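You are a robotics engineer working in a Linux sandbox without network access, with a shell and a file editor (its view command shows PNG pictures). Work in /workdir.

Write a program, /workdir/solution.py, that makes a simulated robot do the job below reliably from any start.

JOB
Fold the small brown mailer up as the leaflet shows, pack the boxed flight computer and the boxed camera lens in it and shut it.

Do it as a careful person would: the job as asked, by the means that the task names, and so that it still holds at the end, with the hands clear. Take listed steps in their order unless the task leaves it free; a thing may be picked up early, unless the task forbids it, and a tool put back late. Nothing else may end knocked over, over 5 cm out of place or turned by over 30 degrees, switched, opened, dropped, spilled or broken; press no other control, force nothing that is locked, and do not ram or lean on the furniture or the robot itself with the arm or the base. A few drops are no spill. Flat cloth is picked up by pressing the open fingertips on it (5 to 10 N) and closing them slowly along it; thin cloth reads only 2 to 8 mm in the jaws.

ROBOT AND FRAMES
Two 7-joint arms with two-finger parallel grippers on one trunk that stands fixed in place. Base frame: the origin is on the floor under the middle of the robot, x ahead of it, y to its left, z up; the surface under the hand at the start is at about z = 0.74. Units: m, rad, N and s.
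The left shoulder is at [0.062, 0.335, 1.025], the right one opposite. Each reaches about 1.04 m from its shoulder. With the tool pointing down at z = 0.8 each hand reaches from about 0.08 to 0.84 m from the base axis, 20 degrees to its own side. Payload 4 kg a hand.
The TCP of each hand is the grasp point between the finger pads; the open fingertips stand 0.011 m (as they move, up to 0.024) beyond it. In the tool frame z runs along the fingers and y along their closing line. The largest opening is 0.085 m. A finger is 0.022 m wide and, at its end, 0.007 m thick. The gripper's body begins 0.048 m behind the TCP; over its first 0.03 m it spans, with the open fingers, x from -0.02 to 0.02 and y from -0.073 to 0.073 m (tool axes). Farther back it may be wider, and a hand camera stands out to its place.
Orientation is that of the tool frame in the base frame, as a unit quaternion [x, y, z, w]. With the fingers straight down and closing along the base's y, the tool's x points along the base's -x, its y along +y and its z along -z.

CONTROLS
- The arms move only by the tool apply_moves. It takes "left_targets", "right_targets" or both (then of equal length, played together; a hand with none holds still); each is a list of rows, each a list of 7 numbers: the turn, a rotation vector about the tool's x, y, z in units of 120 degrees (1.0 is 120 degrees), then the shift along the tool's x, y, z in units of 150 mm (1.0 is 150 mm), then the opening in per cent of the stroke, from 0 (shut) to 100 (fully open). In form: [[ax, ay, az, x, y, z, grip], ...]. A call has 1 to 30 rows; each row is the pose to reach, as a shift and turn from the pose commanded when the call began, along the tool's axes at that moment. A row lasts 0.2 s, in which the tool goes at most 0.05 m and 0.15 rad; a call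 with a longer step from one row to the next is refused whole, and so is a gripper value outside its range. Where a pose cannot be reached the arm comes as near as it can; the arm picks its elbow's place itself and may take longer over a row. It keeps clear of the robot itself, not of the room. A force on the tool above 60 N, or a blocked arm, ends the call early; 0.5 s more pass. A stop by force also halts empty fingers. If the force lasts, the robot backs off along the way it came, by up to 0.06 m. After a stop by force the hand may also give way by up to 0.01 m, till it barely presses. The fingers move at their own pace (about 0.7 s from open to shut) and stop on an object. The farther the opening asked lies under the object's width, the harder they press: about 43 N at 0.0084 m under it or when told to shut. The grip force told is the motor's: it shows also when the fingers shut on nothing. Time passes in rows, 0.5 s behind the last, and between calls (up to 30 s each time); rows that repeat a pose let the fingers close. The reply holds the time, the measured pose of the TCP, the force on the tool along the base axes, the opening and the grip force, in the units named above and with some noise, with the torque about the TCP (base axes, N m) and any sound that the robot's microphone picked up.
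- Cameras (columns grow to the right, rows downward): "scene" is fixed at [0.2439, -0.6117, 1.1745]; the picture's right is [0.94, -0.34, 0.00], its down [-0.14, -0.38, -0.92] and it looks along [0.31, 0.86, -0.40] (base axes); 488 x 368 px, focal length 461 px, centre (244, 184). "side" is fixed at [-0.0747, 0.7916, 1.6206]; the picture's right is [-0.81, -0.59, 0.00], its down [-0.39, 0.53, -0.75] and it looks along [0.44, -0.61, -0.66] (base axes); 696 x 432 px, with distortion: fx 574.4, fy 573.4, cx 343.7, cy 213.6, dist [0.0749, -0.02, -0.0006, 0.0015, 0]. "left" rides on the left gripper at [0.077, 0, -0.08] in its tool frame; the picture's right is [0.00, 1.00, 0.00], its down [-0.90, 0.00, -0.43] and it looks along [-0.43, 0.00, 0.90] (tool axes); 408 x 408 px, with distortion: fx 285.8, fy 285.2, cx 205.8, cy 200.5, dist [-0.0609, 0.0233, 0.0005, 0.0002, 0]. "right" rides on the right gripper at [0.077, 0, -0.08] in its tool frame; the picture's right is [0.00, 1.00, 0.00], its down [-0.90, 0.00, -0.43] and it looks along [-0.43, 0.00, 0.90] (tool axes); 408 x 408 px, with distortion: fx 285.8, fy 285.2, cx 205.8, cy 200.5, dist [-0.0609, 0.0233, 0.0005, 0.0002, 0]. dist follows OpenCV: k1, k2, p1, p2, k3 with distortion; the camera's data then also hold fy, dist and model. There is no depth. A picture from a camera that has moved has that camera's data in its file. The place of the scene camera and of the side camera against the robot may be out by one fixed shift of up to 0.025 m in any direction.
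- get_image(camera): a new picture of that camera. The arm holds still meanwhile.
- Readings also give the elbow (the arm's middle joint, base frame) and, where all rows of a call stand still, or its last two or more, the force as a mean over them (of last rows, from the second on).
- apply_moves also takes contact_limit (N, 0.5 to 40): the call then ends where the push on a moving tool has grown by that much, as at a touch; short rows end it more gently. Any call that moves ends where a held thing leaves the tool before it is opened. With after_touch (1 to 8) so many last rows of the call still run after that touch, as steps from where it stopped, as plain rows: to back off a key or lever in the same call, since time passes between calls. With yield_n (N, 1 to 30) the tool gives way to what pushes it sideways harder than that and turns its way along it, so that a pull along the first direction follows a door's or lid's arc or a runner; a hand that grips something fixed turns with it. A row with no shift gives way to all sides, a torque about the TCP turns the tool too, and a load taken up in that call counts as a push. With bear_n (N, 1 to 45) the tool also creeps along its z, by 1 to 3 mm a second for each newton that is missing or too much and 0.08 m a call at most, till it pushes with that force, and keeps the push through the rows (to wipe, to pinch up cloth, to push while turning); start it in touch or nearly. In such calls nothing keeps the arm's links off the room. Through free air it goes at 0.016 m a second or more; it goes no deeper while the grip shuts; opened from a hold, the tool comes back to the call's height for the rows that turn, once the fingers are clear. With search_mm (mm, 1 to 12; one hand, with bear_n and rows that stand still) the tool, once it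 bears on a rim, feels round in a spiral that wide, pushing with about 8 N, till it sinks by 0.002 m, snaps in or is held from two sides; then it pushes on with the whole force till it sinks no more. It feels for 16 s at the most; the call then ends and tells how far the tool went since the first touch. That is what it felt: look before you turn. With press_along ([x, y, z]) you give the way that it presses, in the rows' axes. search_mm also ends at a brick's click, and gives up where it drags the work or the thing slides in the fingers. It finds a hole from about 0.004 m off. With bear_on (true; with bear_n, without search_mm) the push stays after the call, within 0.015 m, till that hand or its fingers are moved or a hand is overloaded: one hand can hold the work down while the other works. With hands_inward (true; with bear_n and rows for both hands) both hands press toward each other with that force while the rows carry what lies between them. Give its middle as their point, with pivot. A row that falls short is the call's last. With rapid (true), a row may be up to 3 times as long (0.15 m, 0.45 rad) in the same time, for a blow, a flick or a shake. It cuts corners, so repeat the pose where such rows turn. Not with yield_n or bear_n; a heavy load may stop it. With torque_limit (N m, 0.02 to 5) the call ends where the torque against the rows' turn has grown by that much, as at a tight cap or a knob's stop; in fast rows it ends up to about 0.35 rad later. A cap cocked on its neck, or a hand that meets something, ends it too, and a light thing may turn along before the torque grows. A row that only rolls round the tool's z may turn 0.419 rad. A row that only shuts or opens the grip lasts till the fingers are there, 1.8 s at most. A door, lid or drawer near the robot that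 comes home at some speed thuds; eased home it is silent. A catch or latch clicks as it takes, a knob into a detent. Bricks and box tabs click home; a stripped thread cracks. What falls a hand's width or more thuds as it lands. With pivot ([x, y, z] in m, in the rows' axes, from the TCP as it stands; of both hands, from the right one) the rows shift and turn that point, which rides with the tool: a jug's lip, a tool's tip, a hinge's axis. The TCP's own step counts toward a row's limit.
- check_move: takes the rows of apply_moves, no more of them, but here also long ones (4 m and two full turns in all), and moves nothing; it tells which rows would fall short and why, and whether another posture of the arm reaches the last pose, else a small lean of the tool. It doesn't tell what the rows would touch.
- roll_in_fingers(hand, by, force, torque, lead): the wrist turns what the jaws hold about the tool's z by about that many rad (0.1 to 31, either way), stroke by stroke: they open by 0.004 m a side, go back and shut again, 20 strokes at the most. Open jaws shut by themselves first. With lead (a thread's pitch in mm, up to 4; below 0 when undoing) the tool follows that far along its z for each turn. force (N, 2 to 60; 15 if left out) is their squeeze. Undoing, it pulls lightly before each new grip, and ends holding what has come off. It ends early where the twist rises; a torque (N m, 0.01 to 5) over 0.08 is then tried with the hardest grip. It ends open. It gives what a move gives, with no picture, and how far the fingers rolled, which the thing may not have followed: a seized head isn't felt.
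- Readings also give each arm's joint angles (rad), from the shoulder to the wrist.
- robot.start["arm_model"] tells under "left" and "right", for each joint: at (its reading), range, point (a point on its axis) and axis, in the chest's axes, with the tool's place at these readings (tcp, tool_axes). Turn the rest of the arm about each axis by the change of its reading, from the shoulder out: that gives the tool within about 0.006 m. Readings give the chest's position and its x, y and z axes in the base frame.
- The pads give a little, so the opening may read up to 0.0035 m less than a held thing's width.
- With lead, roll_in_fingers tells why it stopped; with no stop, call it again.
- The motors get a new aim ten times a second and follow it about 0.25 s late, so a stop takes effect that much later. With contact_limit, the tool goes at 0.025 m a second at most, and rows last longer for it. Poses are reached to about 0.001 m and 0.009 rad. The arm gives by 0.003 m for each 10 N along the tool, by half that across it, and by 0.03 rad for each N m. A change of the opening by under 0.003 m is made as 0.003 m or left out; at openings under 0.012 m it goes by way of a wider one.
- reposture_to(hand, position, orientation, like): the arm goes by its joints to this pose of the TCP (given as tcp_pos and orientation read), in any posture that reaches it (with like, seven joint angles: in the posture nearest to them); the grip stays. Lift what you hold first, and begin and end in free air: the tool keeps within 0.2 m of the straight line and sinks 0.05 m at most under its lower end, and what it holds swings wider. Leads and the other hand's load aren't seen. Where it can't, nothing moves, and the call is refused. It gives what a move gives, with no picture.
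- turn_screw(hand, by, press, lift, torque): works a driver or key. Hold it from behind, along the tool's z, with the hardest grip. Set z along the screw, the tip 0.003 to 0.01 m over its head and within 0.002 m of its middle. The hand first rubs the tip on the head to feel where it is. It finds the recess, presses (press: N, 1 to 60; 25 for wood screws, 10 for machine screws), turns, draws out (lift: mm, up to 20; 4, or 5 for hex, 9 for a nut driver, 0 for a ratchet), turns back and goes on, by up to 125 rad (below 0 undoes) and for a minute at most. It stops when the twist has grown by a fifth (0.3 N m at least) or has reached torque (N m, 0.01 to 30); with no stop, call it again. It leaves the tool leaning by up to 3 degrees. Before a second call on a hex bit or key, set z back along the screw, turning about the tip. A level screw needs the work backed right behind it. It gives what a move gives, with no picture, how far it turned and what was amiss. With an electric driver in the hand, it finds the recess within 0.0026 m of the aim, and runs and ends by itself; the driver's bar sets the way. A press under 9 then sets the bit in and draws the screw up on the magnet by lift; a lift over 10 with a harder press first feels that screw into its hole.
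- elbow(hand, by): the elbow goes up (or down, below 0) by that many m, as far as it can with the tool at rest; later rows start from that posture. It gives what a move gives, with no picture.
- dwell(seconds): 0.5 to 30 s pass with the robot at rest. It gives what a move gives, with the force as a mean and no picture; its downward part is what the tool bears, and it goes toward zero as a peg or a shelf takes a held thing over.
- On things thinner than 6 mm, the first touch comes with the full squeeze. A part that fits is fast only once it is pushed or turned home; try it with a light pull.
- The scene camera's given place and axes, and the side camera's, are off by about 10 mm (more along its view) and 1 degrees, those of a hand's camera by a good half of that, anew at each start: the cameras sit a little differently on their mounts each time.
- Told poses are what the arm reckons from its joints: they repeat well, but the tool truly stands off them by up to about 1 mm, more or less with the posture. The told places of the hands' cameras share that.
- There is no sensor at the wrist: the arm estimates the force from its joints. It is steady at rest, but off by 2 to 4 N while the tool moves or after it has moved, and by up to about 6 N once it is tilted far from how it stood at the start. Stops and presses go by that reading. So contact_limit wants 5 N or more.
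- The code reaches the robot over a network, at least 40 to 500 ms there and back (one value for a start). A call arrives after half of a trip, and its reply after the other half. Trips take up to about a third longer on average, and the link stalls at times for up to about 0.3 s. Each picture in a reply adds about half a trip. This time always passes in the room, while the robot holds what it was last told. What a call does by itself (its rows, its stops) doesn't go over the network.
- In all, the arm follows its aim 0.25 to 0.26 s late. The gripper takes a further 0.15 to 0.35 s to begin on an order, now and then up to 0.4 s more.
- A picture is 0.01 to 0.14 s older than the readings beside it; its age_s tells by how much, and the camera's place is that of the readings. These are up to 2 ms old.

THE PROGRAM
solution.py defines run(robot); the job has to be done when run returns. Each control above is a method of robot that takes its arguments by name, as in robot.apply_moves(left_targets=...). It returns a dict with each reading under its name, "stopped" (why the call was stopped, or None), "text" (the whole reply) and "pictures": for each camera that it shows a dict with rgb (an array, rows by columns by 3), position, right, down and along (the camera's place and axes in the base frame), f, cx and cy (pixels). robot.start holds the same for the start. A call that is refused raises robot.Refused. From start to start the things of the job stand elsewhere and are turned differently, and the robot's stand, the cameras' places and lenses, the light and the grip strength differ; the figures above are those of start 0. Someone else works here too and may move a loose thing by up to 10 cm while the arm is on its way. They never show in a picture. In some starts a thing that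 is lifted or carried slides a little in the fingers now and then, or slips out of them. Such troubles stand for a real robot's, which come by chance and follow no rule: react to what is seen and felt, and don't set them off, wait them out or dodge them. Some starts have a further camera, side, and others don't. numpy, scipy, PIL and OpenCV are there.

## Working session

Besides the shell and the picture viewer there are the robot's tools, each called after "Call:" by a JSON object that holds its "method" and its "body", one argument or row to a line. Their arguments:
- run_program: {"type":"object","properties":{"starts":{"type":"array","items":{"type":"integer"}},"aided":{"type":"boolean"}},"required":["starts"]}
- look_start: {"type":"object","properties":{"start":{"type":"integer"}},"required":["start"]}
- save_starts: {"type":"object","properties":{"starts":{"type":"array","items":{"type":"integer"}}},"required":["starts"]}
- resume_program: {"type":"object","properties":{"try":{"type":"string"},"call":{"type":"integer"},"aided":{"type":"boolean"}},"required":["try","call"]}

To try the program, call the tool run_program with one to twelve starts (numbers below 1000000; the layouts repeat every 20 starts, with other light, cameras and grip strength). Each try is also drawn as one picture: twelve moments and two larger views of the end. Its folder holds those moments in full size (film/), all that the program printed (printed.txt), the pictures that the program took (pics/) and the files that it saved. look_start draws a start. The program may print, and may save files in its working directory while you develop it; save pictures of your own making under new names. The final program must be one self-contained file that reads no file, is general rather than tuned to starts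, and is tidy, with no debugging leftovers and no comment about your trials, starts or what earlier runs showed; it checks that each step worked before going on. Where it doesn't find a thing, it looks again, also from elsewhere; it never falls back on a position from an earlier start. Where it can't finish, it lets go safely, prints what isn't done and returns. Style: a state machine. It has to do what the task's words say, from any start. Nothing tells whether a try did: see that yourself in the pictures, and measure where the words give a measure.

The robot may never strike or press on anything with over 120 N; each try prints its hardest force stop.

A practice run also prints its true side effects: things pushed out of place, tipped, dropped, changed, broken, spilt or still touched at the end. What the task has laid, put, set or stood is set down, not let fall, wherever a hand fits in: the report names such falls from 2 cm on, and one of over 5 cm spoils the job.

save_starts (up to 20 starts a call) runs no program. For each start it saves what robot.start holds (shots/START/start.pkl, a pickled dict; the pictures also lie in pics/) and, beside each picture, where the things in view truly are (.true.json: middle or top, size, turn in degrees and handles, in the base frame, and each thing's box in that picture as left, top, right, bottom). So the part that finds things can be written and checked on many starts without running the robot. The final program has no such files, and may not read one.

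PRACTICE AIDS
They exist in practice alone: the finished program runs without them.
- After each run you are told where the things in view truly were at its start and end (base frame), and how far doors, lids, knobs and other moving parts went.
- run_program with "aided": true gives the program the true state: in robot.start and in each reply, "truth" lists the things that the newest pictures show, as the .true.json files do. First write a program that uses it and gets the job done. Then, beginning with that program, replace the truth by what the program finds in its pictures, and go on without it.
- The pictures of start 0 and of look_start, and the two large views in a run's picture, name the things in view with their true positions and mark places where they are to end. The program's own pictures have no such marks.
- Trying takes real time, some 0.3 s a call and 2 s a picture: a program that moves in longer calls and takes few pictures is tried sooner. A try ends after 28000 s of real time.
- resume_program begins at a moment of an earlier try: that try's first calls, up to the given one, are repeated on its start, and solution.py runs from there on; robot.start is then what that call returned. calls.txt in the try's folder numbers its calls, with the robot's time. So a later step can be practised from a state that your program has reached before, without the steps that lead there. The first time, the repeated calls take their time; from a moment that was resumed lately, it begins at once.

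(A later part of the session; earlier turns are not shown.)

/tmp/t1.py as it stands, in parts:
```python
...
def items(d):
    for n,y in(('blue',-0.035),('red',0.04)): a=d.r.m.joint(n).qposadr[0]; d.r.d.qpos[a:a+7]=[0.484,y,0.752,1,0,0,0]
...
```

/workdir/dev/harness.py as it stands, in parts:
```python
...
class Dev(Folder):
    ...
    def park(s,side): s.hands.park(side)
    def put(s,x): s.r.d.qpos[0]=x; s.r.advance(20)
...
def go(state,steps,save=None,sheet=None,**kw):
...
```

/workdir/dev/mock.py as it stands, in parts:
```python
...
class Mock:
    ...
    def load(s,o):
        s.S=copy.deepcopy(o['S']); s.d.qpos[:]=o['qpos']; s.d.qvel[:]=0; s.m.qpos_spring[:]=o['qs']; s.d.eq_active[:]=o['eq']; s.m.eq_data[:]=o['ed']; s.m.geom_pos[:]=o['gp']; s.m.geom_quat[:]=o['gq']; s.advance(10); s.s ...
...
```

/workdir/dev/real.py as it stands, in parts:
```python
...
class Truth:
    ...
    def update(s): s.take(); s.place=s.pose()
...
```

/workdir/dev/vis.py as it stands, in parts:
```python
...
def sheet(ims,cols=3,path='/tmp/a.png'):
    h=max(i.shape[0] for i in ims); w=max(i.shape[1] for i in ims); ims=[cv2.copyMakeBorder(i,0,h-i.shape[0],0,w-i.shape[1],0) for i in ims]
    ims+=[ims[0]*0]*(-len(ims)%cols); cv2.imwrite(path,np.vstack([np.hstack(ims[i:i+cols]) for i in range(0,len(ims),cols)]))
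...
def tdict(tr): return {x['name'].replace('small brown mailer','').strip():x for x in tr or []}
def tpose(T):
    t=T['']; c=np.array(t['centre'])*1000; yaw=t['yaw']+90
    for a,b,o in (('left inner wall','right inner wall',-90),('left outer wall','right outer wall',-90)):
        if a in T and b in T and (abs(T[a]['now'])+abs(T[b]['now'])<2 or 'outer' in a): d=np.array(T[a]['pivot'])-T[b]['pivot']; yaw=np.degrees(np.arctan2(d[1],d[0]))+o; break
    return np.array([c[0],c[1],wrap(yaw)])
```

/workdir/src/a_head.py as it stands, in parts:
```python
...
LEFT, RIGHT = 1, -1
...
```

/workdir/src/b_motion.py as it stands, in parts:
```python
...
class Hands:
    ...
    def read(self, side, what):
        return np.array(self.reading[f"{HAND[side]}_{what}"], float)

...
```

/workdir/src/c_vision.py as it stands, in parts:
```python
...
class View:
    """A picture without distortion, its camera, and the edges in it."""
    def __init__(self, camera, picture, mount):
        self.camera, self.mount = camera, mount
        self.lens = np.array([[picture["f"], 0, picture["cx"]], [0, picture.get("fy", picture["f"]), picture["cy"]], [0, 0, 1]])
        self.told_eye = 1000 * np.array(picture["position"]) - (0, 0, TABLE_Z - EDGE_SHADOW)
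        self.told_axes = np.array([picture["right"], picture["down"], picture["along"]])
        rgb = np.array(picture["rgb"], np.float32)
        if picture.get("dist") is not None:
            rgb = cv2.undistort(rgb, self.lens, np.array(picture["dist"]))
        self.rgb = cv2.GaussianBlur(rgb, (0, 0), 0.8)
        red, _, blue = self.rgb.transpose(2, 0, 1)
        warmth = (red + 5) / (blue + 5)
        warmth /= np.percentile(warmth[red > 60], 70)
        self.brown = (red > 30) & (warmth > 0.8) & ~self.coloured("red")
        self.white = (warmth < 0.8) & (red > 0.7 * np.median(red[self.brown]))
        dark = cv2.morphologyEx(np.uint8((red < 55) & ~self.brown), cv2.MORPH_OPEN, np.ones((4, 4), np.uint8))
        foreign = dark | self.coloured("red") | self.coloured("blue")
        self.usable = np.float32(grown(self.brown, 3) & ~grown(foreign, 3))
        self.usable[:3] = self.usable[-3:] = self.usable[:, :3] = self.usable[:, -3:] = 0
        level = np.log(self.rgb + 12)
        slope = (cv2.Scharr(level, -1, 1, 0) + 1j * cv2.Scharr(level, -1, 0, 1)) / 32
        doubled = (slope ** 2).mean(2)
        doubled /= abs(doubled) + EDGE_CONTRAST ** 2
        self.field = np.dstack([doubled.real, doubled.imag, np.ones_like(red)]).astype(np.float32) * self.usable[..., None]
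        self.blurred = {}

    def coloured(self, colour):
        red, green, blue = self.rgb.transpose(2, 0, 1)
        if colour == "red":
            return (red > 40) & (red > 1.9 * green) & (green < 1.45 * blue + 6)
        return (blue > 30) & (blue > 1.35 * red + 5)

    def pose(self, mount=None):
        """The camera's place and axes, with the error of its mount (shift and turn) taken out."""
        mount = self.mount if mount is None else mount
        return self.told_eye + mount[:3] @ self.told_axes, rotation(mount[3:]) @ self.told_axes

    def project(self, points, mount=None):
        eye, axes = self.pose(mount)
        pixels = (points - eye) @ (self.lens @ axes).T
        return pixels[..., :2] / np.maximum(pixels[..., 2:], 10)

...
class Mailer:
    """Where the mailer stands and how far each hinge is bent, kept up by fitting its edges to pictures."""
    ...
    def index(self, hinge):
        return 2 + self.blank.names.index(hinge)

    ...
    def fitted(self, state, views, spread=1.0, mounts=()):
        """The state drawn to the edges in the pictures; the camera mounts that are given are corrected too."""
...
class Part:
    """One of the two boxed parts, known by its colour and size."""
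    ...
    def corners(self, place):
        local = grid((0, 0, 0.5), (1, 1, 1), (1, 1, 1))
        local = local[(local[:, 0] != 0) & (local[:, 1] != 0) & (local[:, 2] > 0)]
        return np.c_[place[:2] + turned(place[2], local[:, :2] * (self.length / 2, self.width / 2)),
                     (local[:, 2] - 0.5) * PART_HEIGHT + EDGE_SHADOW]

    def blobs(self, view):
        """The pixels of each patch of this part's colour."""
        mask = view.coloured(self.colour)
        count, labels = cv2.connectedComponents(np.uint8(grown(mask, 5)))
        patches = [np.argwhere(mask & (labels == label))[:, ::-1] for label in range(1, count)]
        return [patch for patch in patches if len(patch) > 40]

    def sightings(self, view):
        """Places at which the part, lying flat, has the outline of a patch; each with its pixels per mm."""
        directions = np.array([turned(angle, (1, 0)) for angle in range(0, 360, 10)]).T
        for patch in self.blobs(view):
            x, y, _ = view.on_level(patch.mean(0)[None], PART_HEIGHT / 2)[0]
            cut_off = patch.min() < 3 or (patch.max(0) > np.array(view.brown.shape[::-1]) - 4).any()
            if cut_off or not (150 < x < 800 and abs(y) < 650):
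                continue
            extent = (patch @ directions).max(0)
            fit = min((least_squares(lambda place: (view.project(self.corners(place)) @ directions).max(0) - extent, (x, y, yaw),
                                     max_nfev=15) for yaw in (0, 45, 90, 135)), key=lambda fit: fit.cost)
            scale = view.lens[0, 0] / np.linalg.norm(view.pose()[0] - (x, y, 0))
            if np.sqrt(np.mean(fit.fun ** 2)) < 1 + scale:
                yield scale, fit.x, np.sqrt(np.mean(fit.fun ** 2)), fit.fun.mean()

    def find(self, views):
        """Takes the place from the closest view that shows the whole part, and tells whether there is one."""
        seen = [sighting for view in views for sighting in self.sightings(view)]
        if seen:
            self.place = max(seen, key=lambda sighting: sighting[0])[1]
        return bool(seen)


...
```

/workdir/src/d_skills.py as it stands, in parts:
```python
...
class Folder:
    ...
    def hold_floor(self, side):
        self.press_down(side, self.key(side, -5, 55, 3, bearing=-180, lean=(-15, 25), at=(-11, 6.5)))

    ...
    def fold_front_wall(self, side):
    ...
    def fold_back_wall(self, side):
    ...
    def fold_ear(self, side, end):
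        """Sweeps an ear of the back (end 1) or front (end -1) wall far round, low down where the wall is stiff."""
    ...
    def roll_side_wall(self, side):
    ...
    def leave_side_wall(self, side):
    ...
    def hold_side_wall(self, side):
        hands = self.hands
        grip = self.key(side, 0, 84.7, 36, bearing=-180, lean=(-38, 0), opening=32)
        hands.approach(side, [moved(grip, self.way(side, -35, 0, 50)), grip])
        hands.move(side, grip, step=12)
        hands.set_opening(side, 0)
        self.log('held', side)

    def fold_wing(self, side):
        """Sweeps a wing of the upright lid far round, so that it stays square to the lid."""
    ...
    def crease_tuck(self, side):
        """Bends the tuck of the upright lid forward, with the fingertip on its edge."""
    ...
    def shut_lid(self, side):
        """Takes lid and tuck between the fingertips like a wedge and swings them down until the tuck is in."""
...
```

```bash
cd /workdir; cat > /tmp/v7.py <<'E'
exec(open('/workdir/dev/vis.py').read())
P=[Part('boxed flight computer','blue',72,52,1),Part('boxed camera lens','red',56,46,-1)]
ims=[]
for i in (3,7,9,12,14,18):
    D=pickle.load(open(f'/workdir/runs/041_start{i}/views.pkl','rb')); T={}
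    for d in D: T.update(tdict(d[3]))
    tr=tpose(T)
    M={c:np.zeros(6) for c in('left','right','scene')}
    V={(c,t):View(c,p,M[c]) for c,t,p,_ in D}
    U=[v for (c,t),v in V.items() if t in('p180','n180','n0','p0')]
    m=Mailer(); m.state[:3]=tr+(4,-4,1)
    for sp in (2,1): m.state=m.fitted(m.state,U,sp,list(M.values())[:2])
    for p in P:
        t=T[p.name]; t=np.array([t['centre'][0]*1000,t['centre'][1]*1000,t['yaw']]); n=0
        for k,v in V.items():
            c=v.project(p.corners(t))
            if k[0]=='scene' or c.min()<5 or c.max()>403 or n>=4: continue
            n+=1; x,y=c.mean(0); K=3.0
            A=np.array([[K,0,100-K*x],[0,K,100-K*y]]); im=cv2.warpAffine(np.uint8(v.rgb.clip(0,255))[...,::-1],A,(200,200),flags=cv2.INTER_CUBIC); mk=cv2.warpAffine(np.uint8(v.coloured(p.colour))*255,A,(200,200))>127
            cs,_=cv2.findContours(np.uint8(mk),cv2.RETR_LIST,cv2.CHAIN_APPROX_NONE); cv2.drawContours(im,cs,-1,(0,255,0),1)
            for q in c: cv2.circle(im,tuple((A@[*q,1]).round().astype(int)),2,(0,255,255),-1)
            ims.append(im)
sheet(ims,8)
E
python3 /tmp/v7.py
```

```text
(no output)
```

View /tmp/a.png

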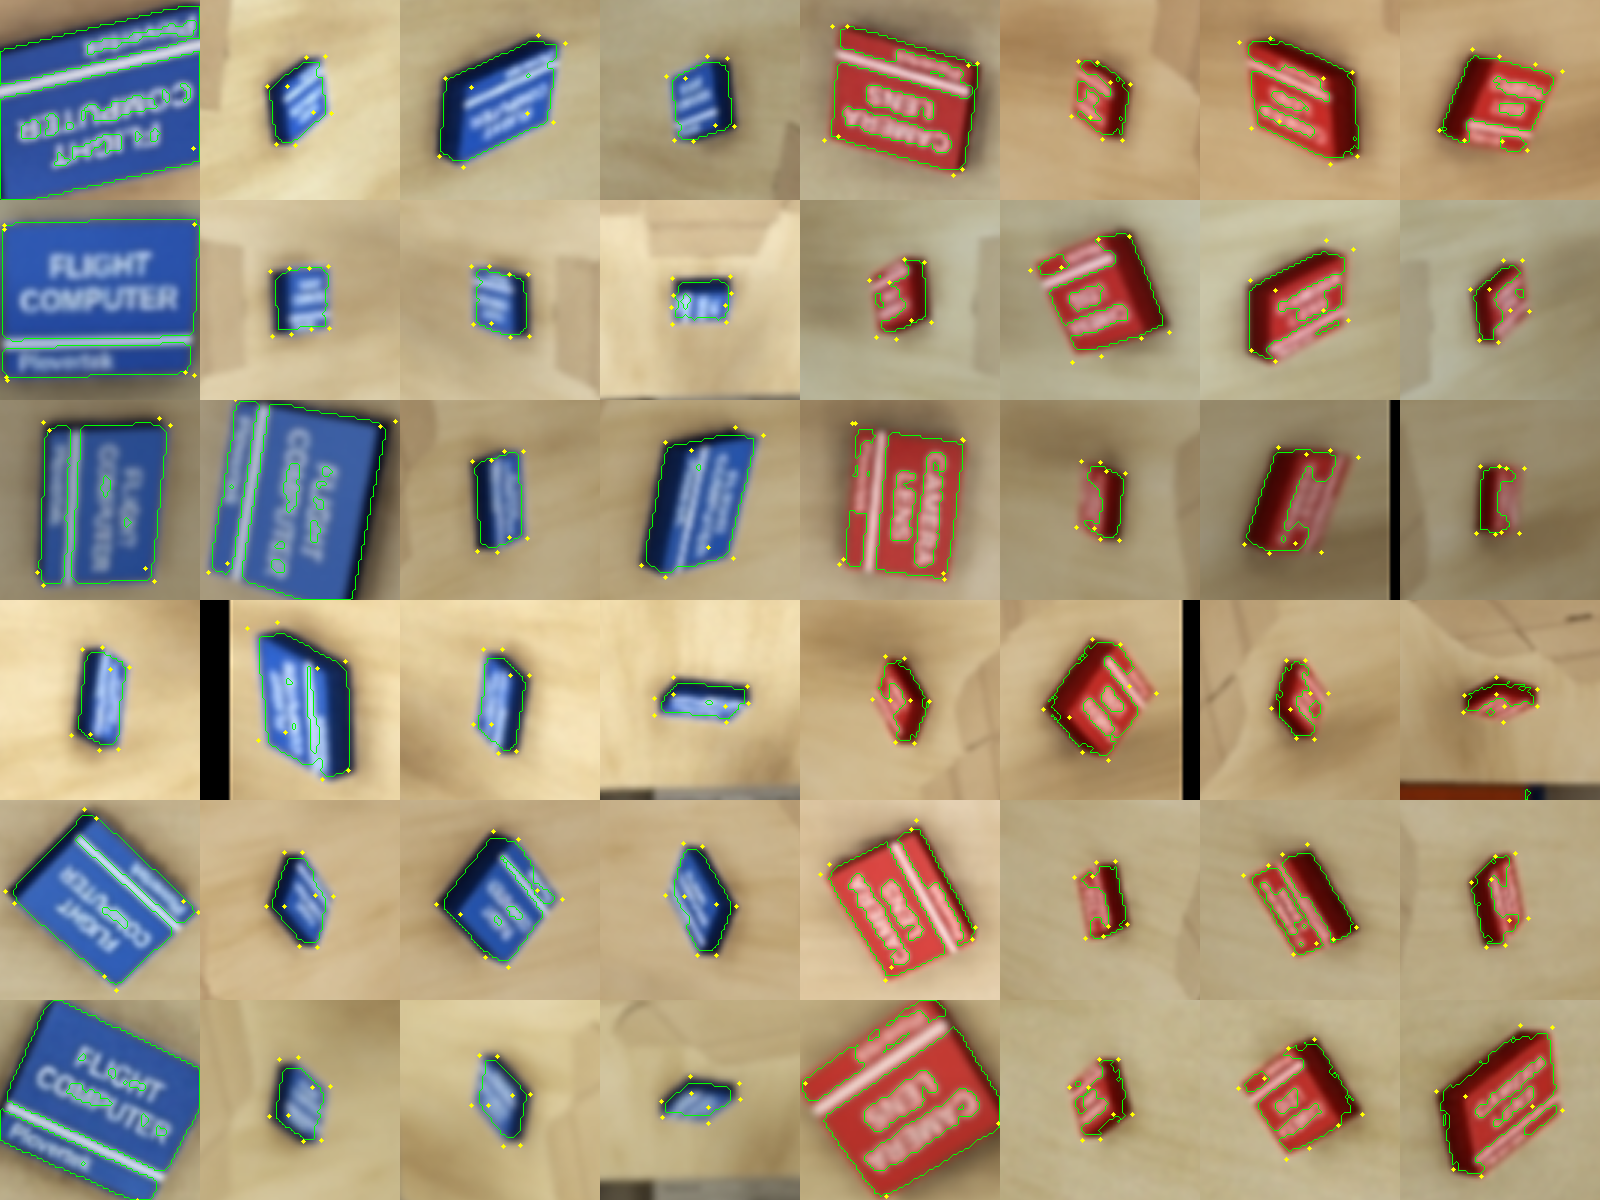

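```bash
cd /workdir; python3 - <<'E'
s=open('src/c_vision.py').read()
a=s.index("        red, _, blue = self.rgb"); b=s.index("        self.usable = ")
s=s[:a]+'''        level = np.log(self.rgb + 12)
        lit, warmth = self.rgb[..., 0] > 60, level[..., 0] - level[..., 2]
        wood = np.median(level[lit & (warmth >= np.median(warmth[lit]))], axis=0)
        red, green, blue = (level - wood).transpose(2, 0, 1)
        self.coloured = {"red": (red - green > 0.2) & (red + blue - 2 * green > 0.36), "blue": blue - red > 0.78}
        self.brown = (self.rgb[..., 0] > 30) & (red - blue > -0.22) & ~self.coloured["red"]
        self.white = (red - blue < -0.22) & (red > -0.35)
        dark = cv2.morphologyEx(np.uint8((self.rgb[..., 0] < 55) & ~self.brown), cv2.MORPH_OPEN, np.ones((4, 4), np.uint8))
        foreign = dark | self.coloured["red"] | self.coloured["blue"]
'''+s[b:]
s=s.replace("        level = np.log(self.rgb + 12)\n        slope","        slope")
a=s.index("    def coloured(self"); b=s.index("    def pose(self, mount")
s=s[:a]+s[b:]
s=s.replace("view.coloured(self.colour)","view.coloured[self.colour]")
a=s.index("            fit = min((least"); b=s.index("    def find(self, views)")
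s=s[:a]+'''
            def misfit(place):
                gaps = (view.project(self.corners(place)) @ directions).max(0) - extent
                return gaps - 0.6 * gaps.mean()
            fit = min((least_squares(misfit, (x, y, yaw), max_nfev=15) for yaw in (0, 45, 90, 135)), key=lambda fit: fit.cost)
            scale = view.lens[0, 0] / np.linalg.norm(view.pose()[0] - (x, y, 0))
            if np.sqrt(np.mean(fit.fun ** 2)) < 1 + scale:
                yield scale, fit.x, np.sqrt(np.mean(fit.fun ** 2)), fit.fun.mean()/.4

'''+s[b:]
open('src/c_vision.py','w').write(s)
E
sed -i 's/v.coloured(p.colour)/v.coloured[p.colour]/' /tmp/v7.py; python3 /tmp/v7.py; python3 /tmp/v6.py | cut -c1-900
```

```text
3 foot [702.0, 702.0, None, None, 702.0, 702.0, None, None] [0.795, 0.05, 0.873]
   blue [('lstart', 0.8, 2, -1, 0, 1.1, 2.6), ('sstart', 0.4, 14, 95, 1, 0.6, 1.0), ('rp180', 0.4, 0, -3, -2, 1.1, 2.2), ('rn180', 0.5, 0, -3, -1, 0.9, 2.1), ('rn0', 0.5, 0, -3, 0, 1.2, 2.5), ('rp0', 0.4, 0, -3, -2, 1.1, 2.3), ('rp90', 0.4, 0, -2, -1, 1.0, 2.1), ('send', 0.4, 14, 94, 0, 0.6, 1.0)] 0.2s
   red [('rstart', 0.7, 0, 2, 0, 0.8, 1.4), ('sstart', 0.7, 1, 30, 0, 0.3, 0.2), ('lp180', 0.4, -2, 0, 0, 0.7, 1.5), ('ln180', 0.5, -1, 3, -1, 0.9, 1.8), ('ln0', 0.5, -2, 1, 0, 0.9, 1.7), ('lp0', 0.4, -1, 1, -2, 0.8, 1.6), ('lp90', 0.4, -3, 0, -1, 0.7, 1.4), ('rp180', 0.8, -1, 2, 0, 0.8, 1.5), ('send', 0.7, 1, 31, 0, 0.3, 0.1)] 0.2s
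7 foot [651.0, 651.0, None, 651.0, 654.0, 654.0, None, 651.0] None
   blue [('lstart', 0.8, 0, -2, 0, 1.0, 2.1), ('sstart', 0.7, 44, -53, 0, 0.5, -1.2), ('rp180', 0.4, 0, 5, -1, 1.1, 2.6), ('rn0', 0.5, 0, 0, 0, 1.3, 2.6), ('rp0', 0.4, -1, 0, 1, 1.2, 2.6), ('rp90', 0.4, -2, 1, 2, 1.3, 2.8), ('send', 0.7, 44, -53, 0, 0.6, -1.2)] 0.1s
   red [('sstart', 0.4, 56, -155, 1, 0.3, -0.2), ('lp180', 0.4, -3, -1, 0, 0.7, 1.5), ('ln180', 0.6, -3, 2, 1, 0.9, 1.8), ('ln0', 0.5, -3, 2, -2, 0.7, 1.7), ('lp0', 0.4, -2, -1, -3, 0.7, 1.5), ('lp90', 0.4, -3, 1, -1, 0.7, 1.6), ('rp0', 0.7, -1, 2, -2, 0.9, 1.7), ('send', 0.4, 56, -155, 1, 0.4, -0.2)] 0.2s
9 foot [705.0, 705.0, 552.0, None, 702.0, 705.0, None, None] None
   blue [('lstart', 0.7, 1, 0, -1, 1.0, 2.2), ('sstart', 0.7, 0, -26, 0, 0.5, 1.0), ('lp180', 0.8, 0, -1, 0, 1.1, 2.5), ('lp0', 0.8, -2, -2, -1, 1.3, 2.7), ('rp180', 0.4, 0, 0, 0, 1.0, 2.3), ('rn180', 0.5, 0, -1, 2, 1.0, 2.4), ('rn0', 0.6, -2, 0, -1, 1.1, 2.4), ('rp0', 0.4, 0, 3, 0, 1.1, 2.4), ('rp90', 0.4, 1, 3, -1, 1.1, 2.4), ('send', 0.7, 0, -26, -1, 0.5, 1.0)] 0.2s
   red [('rstart', 0.7, 1, 1, 1, 0.6, 1.1), ('sstart', 0.4, -2, -40, -3, 0.5, 1.0), ('lp180', 0.4, 1, 1, 1, 1.0, 2.0), ('ln180', 0.5, 1, 2, -3, 0.9, 2.0), ('ln0', 0.5, 0, 3, 4, 1.1, 2.2), ('lp0', 0.4, 1, 2, 1, 0.9, 1.9), ('lp90', 0.4, 0, 0, -5, 1.0, 1.9), ('send', 0.4, -2, -40, -3, 0.6, 1.0)] 0.2s
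12 foot [705.0, 708.0, None, None, 705.0, 705.0, None, None] None
   blue [('sstart', 0.4, 17, 27, 2, 1.0, 2.3), ('rp180', 0.4, -1, 4, 1, 1.0, 2.2), ('rn0', 0.5, -2, -3, -2, 1.1, 2.5), ('rp0', 0.4, -2, 0, 1, 1.0, 2.4), ('rp90', 0.4, -2, 3, 3, 1.0, 2.2), ('send', 0.4, 17, 27, 2, 1.0, 2.2)] 0.1s
   red [('sstart', 0.8, 23, 21, -1, 0.5, 0.7), ('lp180', 0.4, 0, 2, -2, 0.7, 1.4), ('ln0', 0.5, 1, 1, -2, 0.8, 1.5), ('lp0', 0.4, 1, 1, 0, 0.7, 1.3), ('lp90', 0.4, 0, 3, 0, 0.7, 1.4), ('send', 0.8, 23, 21, 0, 0.5, 0.8)] 0.1s
14 foot [753.0, 756.0, None, None, 756.0, 756.0, None, None] None
   blue [('lstart', 0.6, 0, 0, 0, 1.0, 2.0), ('sstart', 0.5, 13, -22, -3, 0.6, 1.3), ('rp180', 0.4, 1, 1, 0, 1.0, 2.3), ('rn180', 0.5, 0, -1, -2, 1.1, 2.4), ('rn0', 0.5, -1, -3, -1, 1.0, 2.4), ('rp0', 0.4, 0, -1, 1, 1.1, 2.3), ('rp90', 0.4, 0, -2, 2, 1.0, 2.2), ('send', 0.5, 13, -22, -2, 0.6, 1.4)] 0.2s
   red [('rstart', 0.7, 2, 1, 0, 0.7, 1.4), ('sstart', 0.3, 12, -44, -1, 0.3, 0.6), ('lp180', 0.4, 0, 3, 1, 0.6, 1.2), ('ln180', 0.5, 2, 1, 2, 0.9, 1.5), ('lp0', 0.4, 1, 4, 1, 0.6, 1.3), ('lp90', 0.4, 1, 3, -2, 0.7, 1.4), ('send', 0.3, 12, -44, -1, 0.3, 0.6)] 0.2s
18 foot [705.0, 708.0, None, None, 705.0, 705.0, None, None] None
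   blue [('lstart', 0.7, 1, -1, -1, 0.9, 2.0), ('sstart', 0.7, 17, -46, 2, 0.6, -1.1), ('rp180', 0.3, 3, -3, 1, 1.2, 2.9), ('rp0', 0.3, 2, -2, 3, 1.2, 2.8), ('rp90', 0.3, 2, -1, 4, 1.2, 2.7), ('send', 0.7, 17, -46, 2, 0.6, -1.0)] 0.1s
   red [('rstart', 0.8, -1, 3, 0, 0.9, 1.8), ('sstart', 0.4, 45, -152, 2, 0.3, -0.2), ('lp180', 0.4, -1, -2, -1, 0.6, 1.2), ('ln180', 0.5, -2, 0, 1, 0.8, 1.5), ('ln0', 0.6, -2, 0, 0, 0.7, 1.4), ('lp0', 0.4, -2, 0, -1, 0.6, 1.3), ('lp90', 0.4, -1, -1, -4, 0.6, 1.2), ('rp180', 0.7, -1, 2, -1, 1.0, 1.9), ('rp0', 0.8, -1, 2, 0, 1.0, 1.8), ('send', 0.4, 45, -151, 2, 0.2, -0.2)] 0.2s
0 [765.0, 747.0, 819.0] [[1, 0, 1], [0, 1, 1]] | 1 [762.0, 765.0, 759.0] [[1, 0, 1], [0, 1, 1]] | 2 [735.0, 753.0, 762.0] [[1, 0, 1], [0, 1, 1]] | 3 [702.0, 690.0, 735.0] [[1, 0, 1], [0, 1, 1]] | 4 [684.0, None, 891.0] [[1, 0, 1], [0, 1, 1]] | 5 [None, 759.0, 840.0] [[1, 0, 1], [0, 1, 1]] | 6 [705.0, 696.0, 711.0] [[1, 0, 1], [0, 0, 1]] | 7 [654.0, 651.0, 762.0] [[1, 0, 1], [0, 0, 1]] | 8 [660.0, None, 666.0] [[0, 0, 1], [0, 1, 1]] | 9 [711.0, 705.0, 711.0] [[1, 0, 1], [0, 1, 1]] | 10 [660.0, 756.0, 675.0] [[0, 0, 1], [0, 0, 1]] | 11 [654.0, 648.0, 675.0] [[0, 0, 1], [0, 1, 1]] | 12 [702.0, 705.0, 741.0] [[0, 0, 1], [0, 0, 1]] | 13 [648.0, 657.0, 654.0] [[1, 0, 1], [0, 0, 1]] | 14 [762.0, 738.0, 783.0] [[1, 0, 1], [0, 1, 1]] | 15 [648.0, 657.0, 636.0] [[0, 0, 1], [0, 1, 1]] | 16 [756.0, 744.0, 804.0] [[1, 0, 1], [0, 1, 1]] | 17 [705.0, 711.0, 693.0] [[1, 0, 1], [0, 1, 1]] | 18 [705.0, 70
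```

View /tmp/a.png

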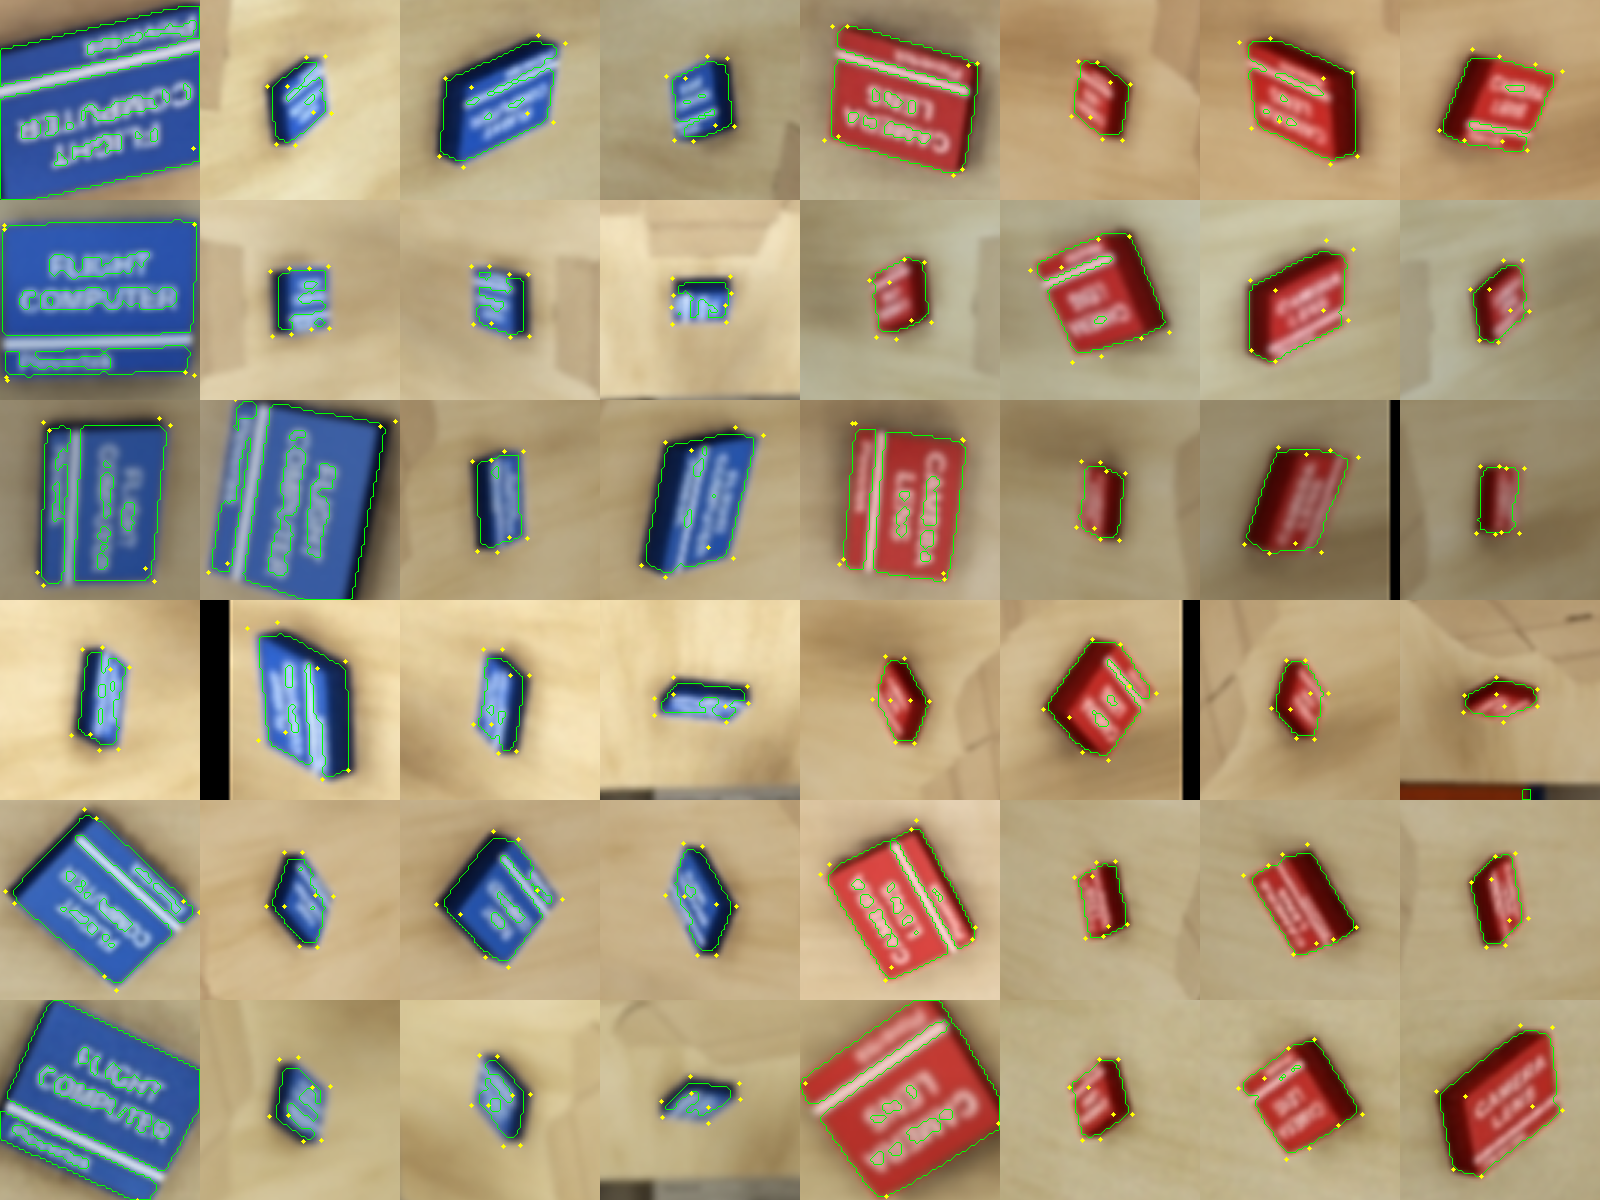

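```bash
cd /workdir; sed -i 's/blue - red > 0.78/blue - red > 0.7/; s/max(0) - extent$/max(0) - extent - 1.5/' src/c_vision.py; cat > /tmp/m1.py <<'E'
import sys
exec(open('/workdir/dev/harness.py').read())
X=float(sys.argv[1])
def q(f):
    def g(d):
        d.quiet=True; d.r.worst={}; f(d); print('   worst',{k:(float(v[0]),v[1].tolist()) for k,v in d.r.worst.items()})
    return g
d=go('lid',[lambda d:d.put(X)]+[q(f) for f in (lambda d:d.fold_front_wall(RIGHT),lambda d:d.fold_back_wall(RIGHT),lambda d:d.hold_floor(RIGHT),lambda d:d.fold_ear(LEFT,1),lambda d:d.fold_ear(LEFT,-1),lambda d:d.roll_side_wall(LEFT))],mu_pad=0.9)
d=go('packed',[lambda d:d.put(X)]+[q(f) for f in (lambda d:(d.hold_side_wall(RIGHT),d.fold_wing(LEFT),d.leave_side_wall(RIGHT)),lambda d:(d.hold_side_wall(LEFT),d.fold_wing(RIGHT)),lambda d:(d.crease_tuck(RIGHT),d.leave_side_wall(LEFT),d.hands.park(LEFT)),lambda d:d.shut_lid(RIGHT))],mu_pad=0.9)
E
(timeout 500 python3 /tmp/m1.py 0.44 > /tmp/o1 2>&1 &  timeout 500 python3 /tmp/m1.py 0.465 > /tmp/o2 2>&1; wait); cut -c1-260 /tmp/o1 /tmp/o2
```

```text
   left approach 0.09 307.33
   reposture left [-0.09  0.3   0.43  1.74 -0.58  1.44  0.68]
   right approach 0.09 0.79
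   reposture right [-0.51  0.2  -0.6   1.75  0.12  1.23 -0.13]
   worst {'left': (0.55, [-0.46, 0.56, -0.02, 1.48, -0.49, 1.73, -2.62]), 'right': (0.2, [0.67, -0.1, 0.62, 2.09, 0.1, 0.79, -1.67])}
FAILED the right hand was held up
[352] end  box [-0.1  0.  -0.1] tilt0 fw95 bw103 l75 t22 lfe-13 rfe-13 
       base/L.padn:38.7 R.padp/table:3.5 R.padn/table:3.5 fw/R.padp:6.1 fw/R.padn:6.7 fw/R.backp:4.5 fw/R.backn:4.8 R.palm/t:5.0 R.knucklep/t:1.1 l/R.backp:2.2 l/R.padp:58.2 fw/l:7.8 fw/llw:2.7 fw/rlw:2.7
worst {'left': (np.float64(0.25), array([ 0.25,  0.81,  0.36,  2.15, -1.41,  0.97, -0.26])), 'right': (np.float64(0.1), array([ 0.16,  0.64, -0.7 ,  1.81,  0.24,  0.59, -0.9 ]))} time 79
9s real
   right approach 1.4 3.21
   reposture right [ 0.9  -0.35  0.65  2.4   0.8   0.48  2.32]
   left approach 0.41 1.5
   reposture left [-0.47  0.49  0.15  1.66  2.46 -1.62  0.81]
   worst {'right': (1.46, [0.86, -0.28, 0.51, 2.41, 0.82, 0.46, 2.16]), 'left': (0.49, [-1.4, 0.73, -1.83, 1.97, 0.63, 1.07, 2.51])}
   left approach 1.42 14.23
   reposture left [ 0.79 -0.32  0.57  2.4   0.72  0.44  2.38]
   right approach 2.69 11.87
   reposture right [ 0.03  0.64  0.95  1.67  2.26 -1.92  1.11]
   worst {'left': (1.37, [0.69, 0.57, 0.45, 2.02, 0.07, -0.02, 2.69]), 'right': (2.82, [0.07, 1.3, 0.7, 0.08, 1.59, -1.76, -0.19])}
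   right approach 105.61 92.39
   worst {'right': (119.06, [0.45, 0.97, 2.4, 0.03, 0.87, -1.44, -1.28]), 'left': (1.43, [0.67, 0.47, 0.45, 2.04, 0.1, 0.03, 2.71])}
   right approach 162.94 264.76
   reposture right [ 2.33 -0.81  1.75  1.45 -2.59 -1.72  0.64]
   worst {'right': (163.62, [3.05, -1.16, 1.57, 0.66, -1.82, -1.92, 0.11])}
[492] end  box [ 53.5 -19.5  -0.5] tilt51 fw87 bw55 l-8 t31 [ True  True]
       fw/L.padn:2.2 R.padp/row:0.6 R.padn/row:0.7 fw/R.padn:2.3 fw/R.backn:1.1
worst {'right': (np.float64(163.62), array([ 3.05, -1.16,  1.57,  0.66, -1.82, -1.92,  0.11]))} time 153
13s real
   left approach 0.07 305.7
   reposture left [-0.17  0.29  0.31  1.74 -0.55  1.42  0.65]
   right approach 0.07 0.79
   reposture right [-0.42  0.18 -0.49  1.75  0.09  1.23 -0.1 ]
   worst {'left': (0.55, [-0.46, 0.56, -0.02, 1.48, -0.49, 1.73, -2.62]), 'right': (0.2, [0.67, -0.1, 0.62, 2.09, 0.1, 0.79, -1.67])}
FAILED the right hand was held up
[353] end  box [-0.1  0.  -0.1] tilt0 fw95 bw103 l75 t22 lfe-13 rfe-13 
       base/L.padn:38.7 R.padp/table:3.5 R.padn/table:3.5 fw/R.padp:6.1 fw/R.padn:6.7 fw/R.backp:5.4 fw/R.backn:5.7 R.palm/t:5.0 R.knucklep/t:1.1 l/R.backp:2.2 l/R.padp:58.2 fw/l:7.8 fw/llw:2.7 fw/rlw:2.7
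worst {'left': (np.float64(0.19), array([-0.12,  0.39,  0.53,  1.74, -0.72,  1.58, -0.72])), 'right': (np.float64(0.13), array([ 0.24,  1.02, -0.59,  0.63,  0.2 ,  1.39, -0.55]))} time 79
9s real
   right approach 1.39 17.74
   reposture right [ 0.98 -0.38  0.71  2.4   0.84  0.5   2.29]
   left approach 0.28 1.35
   reposture left [-0.47  0.48  0.15  1.68  2.46 -1.61  0.8 ]
   worst {'right': (1.43, [0.96, -0.29, 0.6, 2.41, 0.86, 0.46, 2.16]), 'left': (0.49, [-1.4, 0.73, -1.83, 1.97, 0.63, 1.07, 2.51])}
   left approach 1.36 100.15
   reposture left [ 0.93 -0.35  0.65  2.4   0.85  0.5   2.22]
   right approach 0.24 53.66
   reposture right [-0.48  0.5   0.12  1.64 -0.66  1.63 -2.33]
   worst {'left': (1.32, [0.91, -0.28, 0.52, 2.4, 0.86, 0.5, 2.08]), 'right': (1.41, [1.14, -0.35, 0.69, 2.41, 0.96, 0.56, 2.04])}
   right approach 0.44 52.82
   reposture right [-1.25  0.55 -1.8   1.96  0.73  1.16  2.39]
   worst {'right': (0.39, [-1.11, 0.5, -1.72, 1.95, 0.71, 1.13, 2.33]), 'left': (1.35, [1.01, -0.3, 0.58, 2.4, 0.92, 0.54, 2.01])}
   right approach 1.54 12.15
   reposture right [-0.55  0.68 -1.04  1.37 -2.7  -1.7   1.12]
FAILED the right hand was held up
[351] end  box [-0.5 -0.  -0. ] tilt0 fw89 bw86 t29 llw82 rlw82 [ True  True]
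       R.padn/row:45.4 R.padp/riw:42.8 blue/fw:0.3 L.padn/llw:7.6 bw/lwt:3.1 bw/rwt:3.3 L.padp/low:46.0 L.padn/liw:43.1 liw/red:0.4 R.backp/rlw:0.7 R.padp/rlw:7.6 R.padp/t:12.0 R.padn/t:24.1 l/R.padn:58.6
worst {'right': (np.float64(1.54), array([ 0.33,  1.04, -0.88,  0.59, -2.63, -1.91,  0.76]))} time 87
52s real
```

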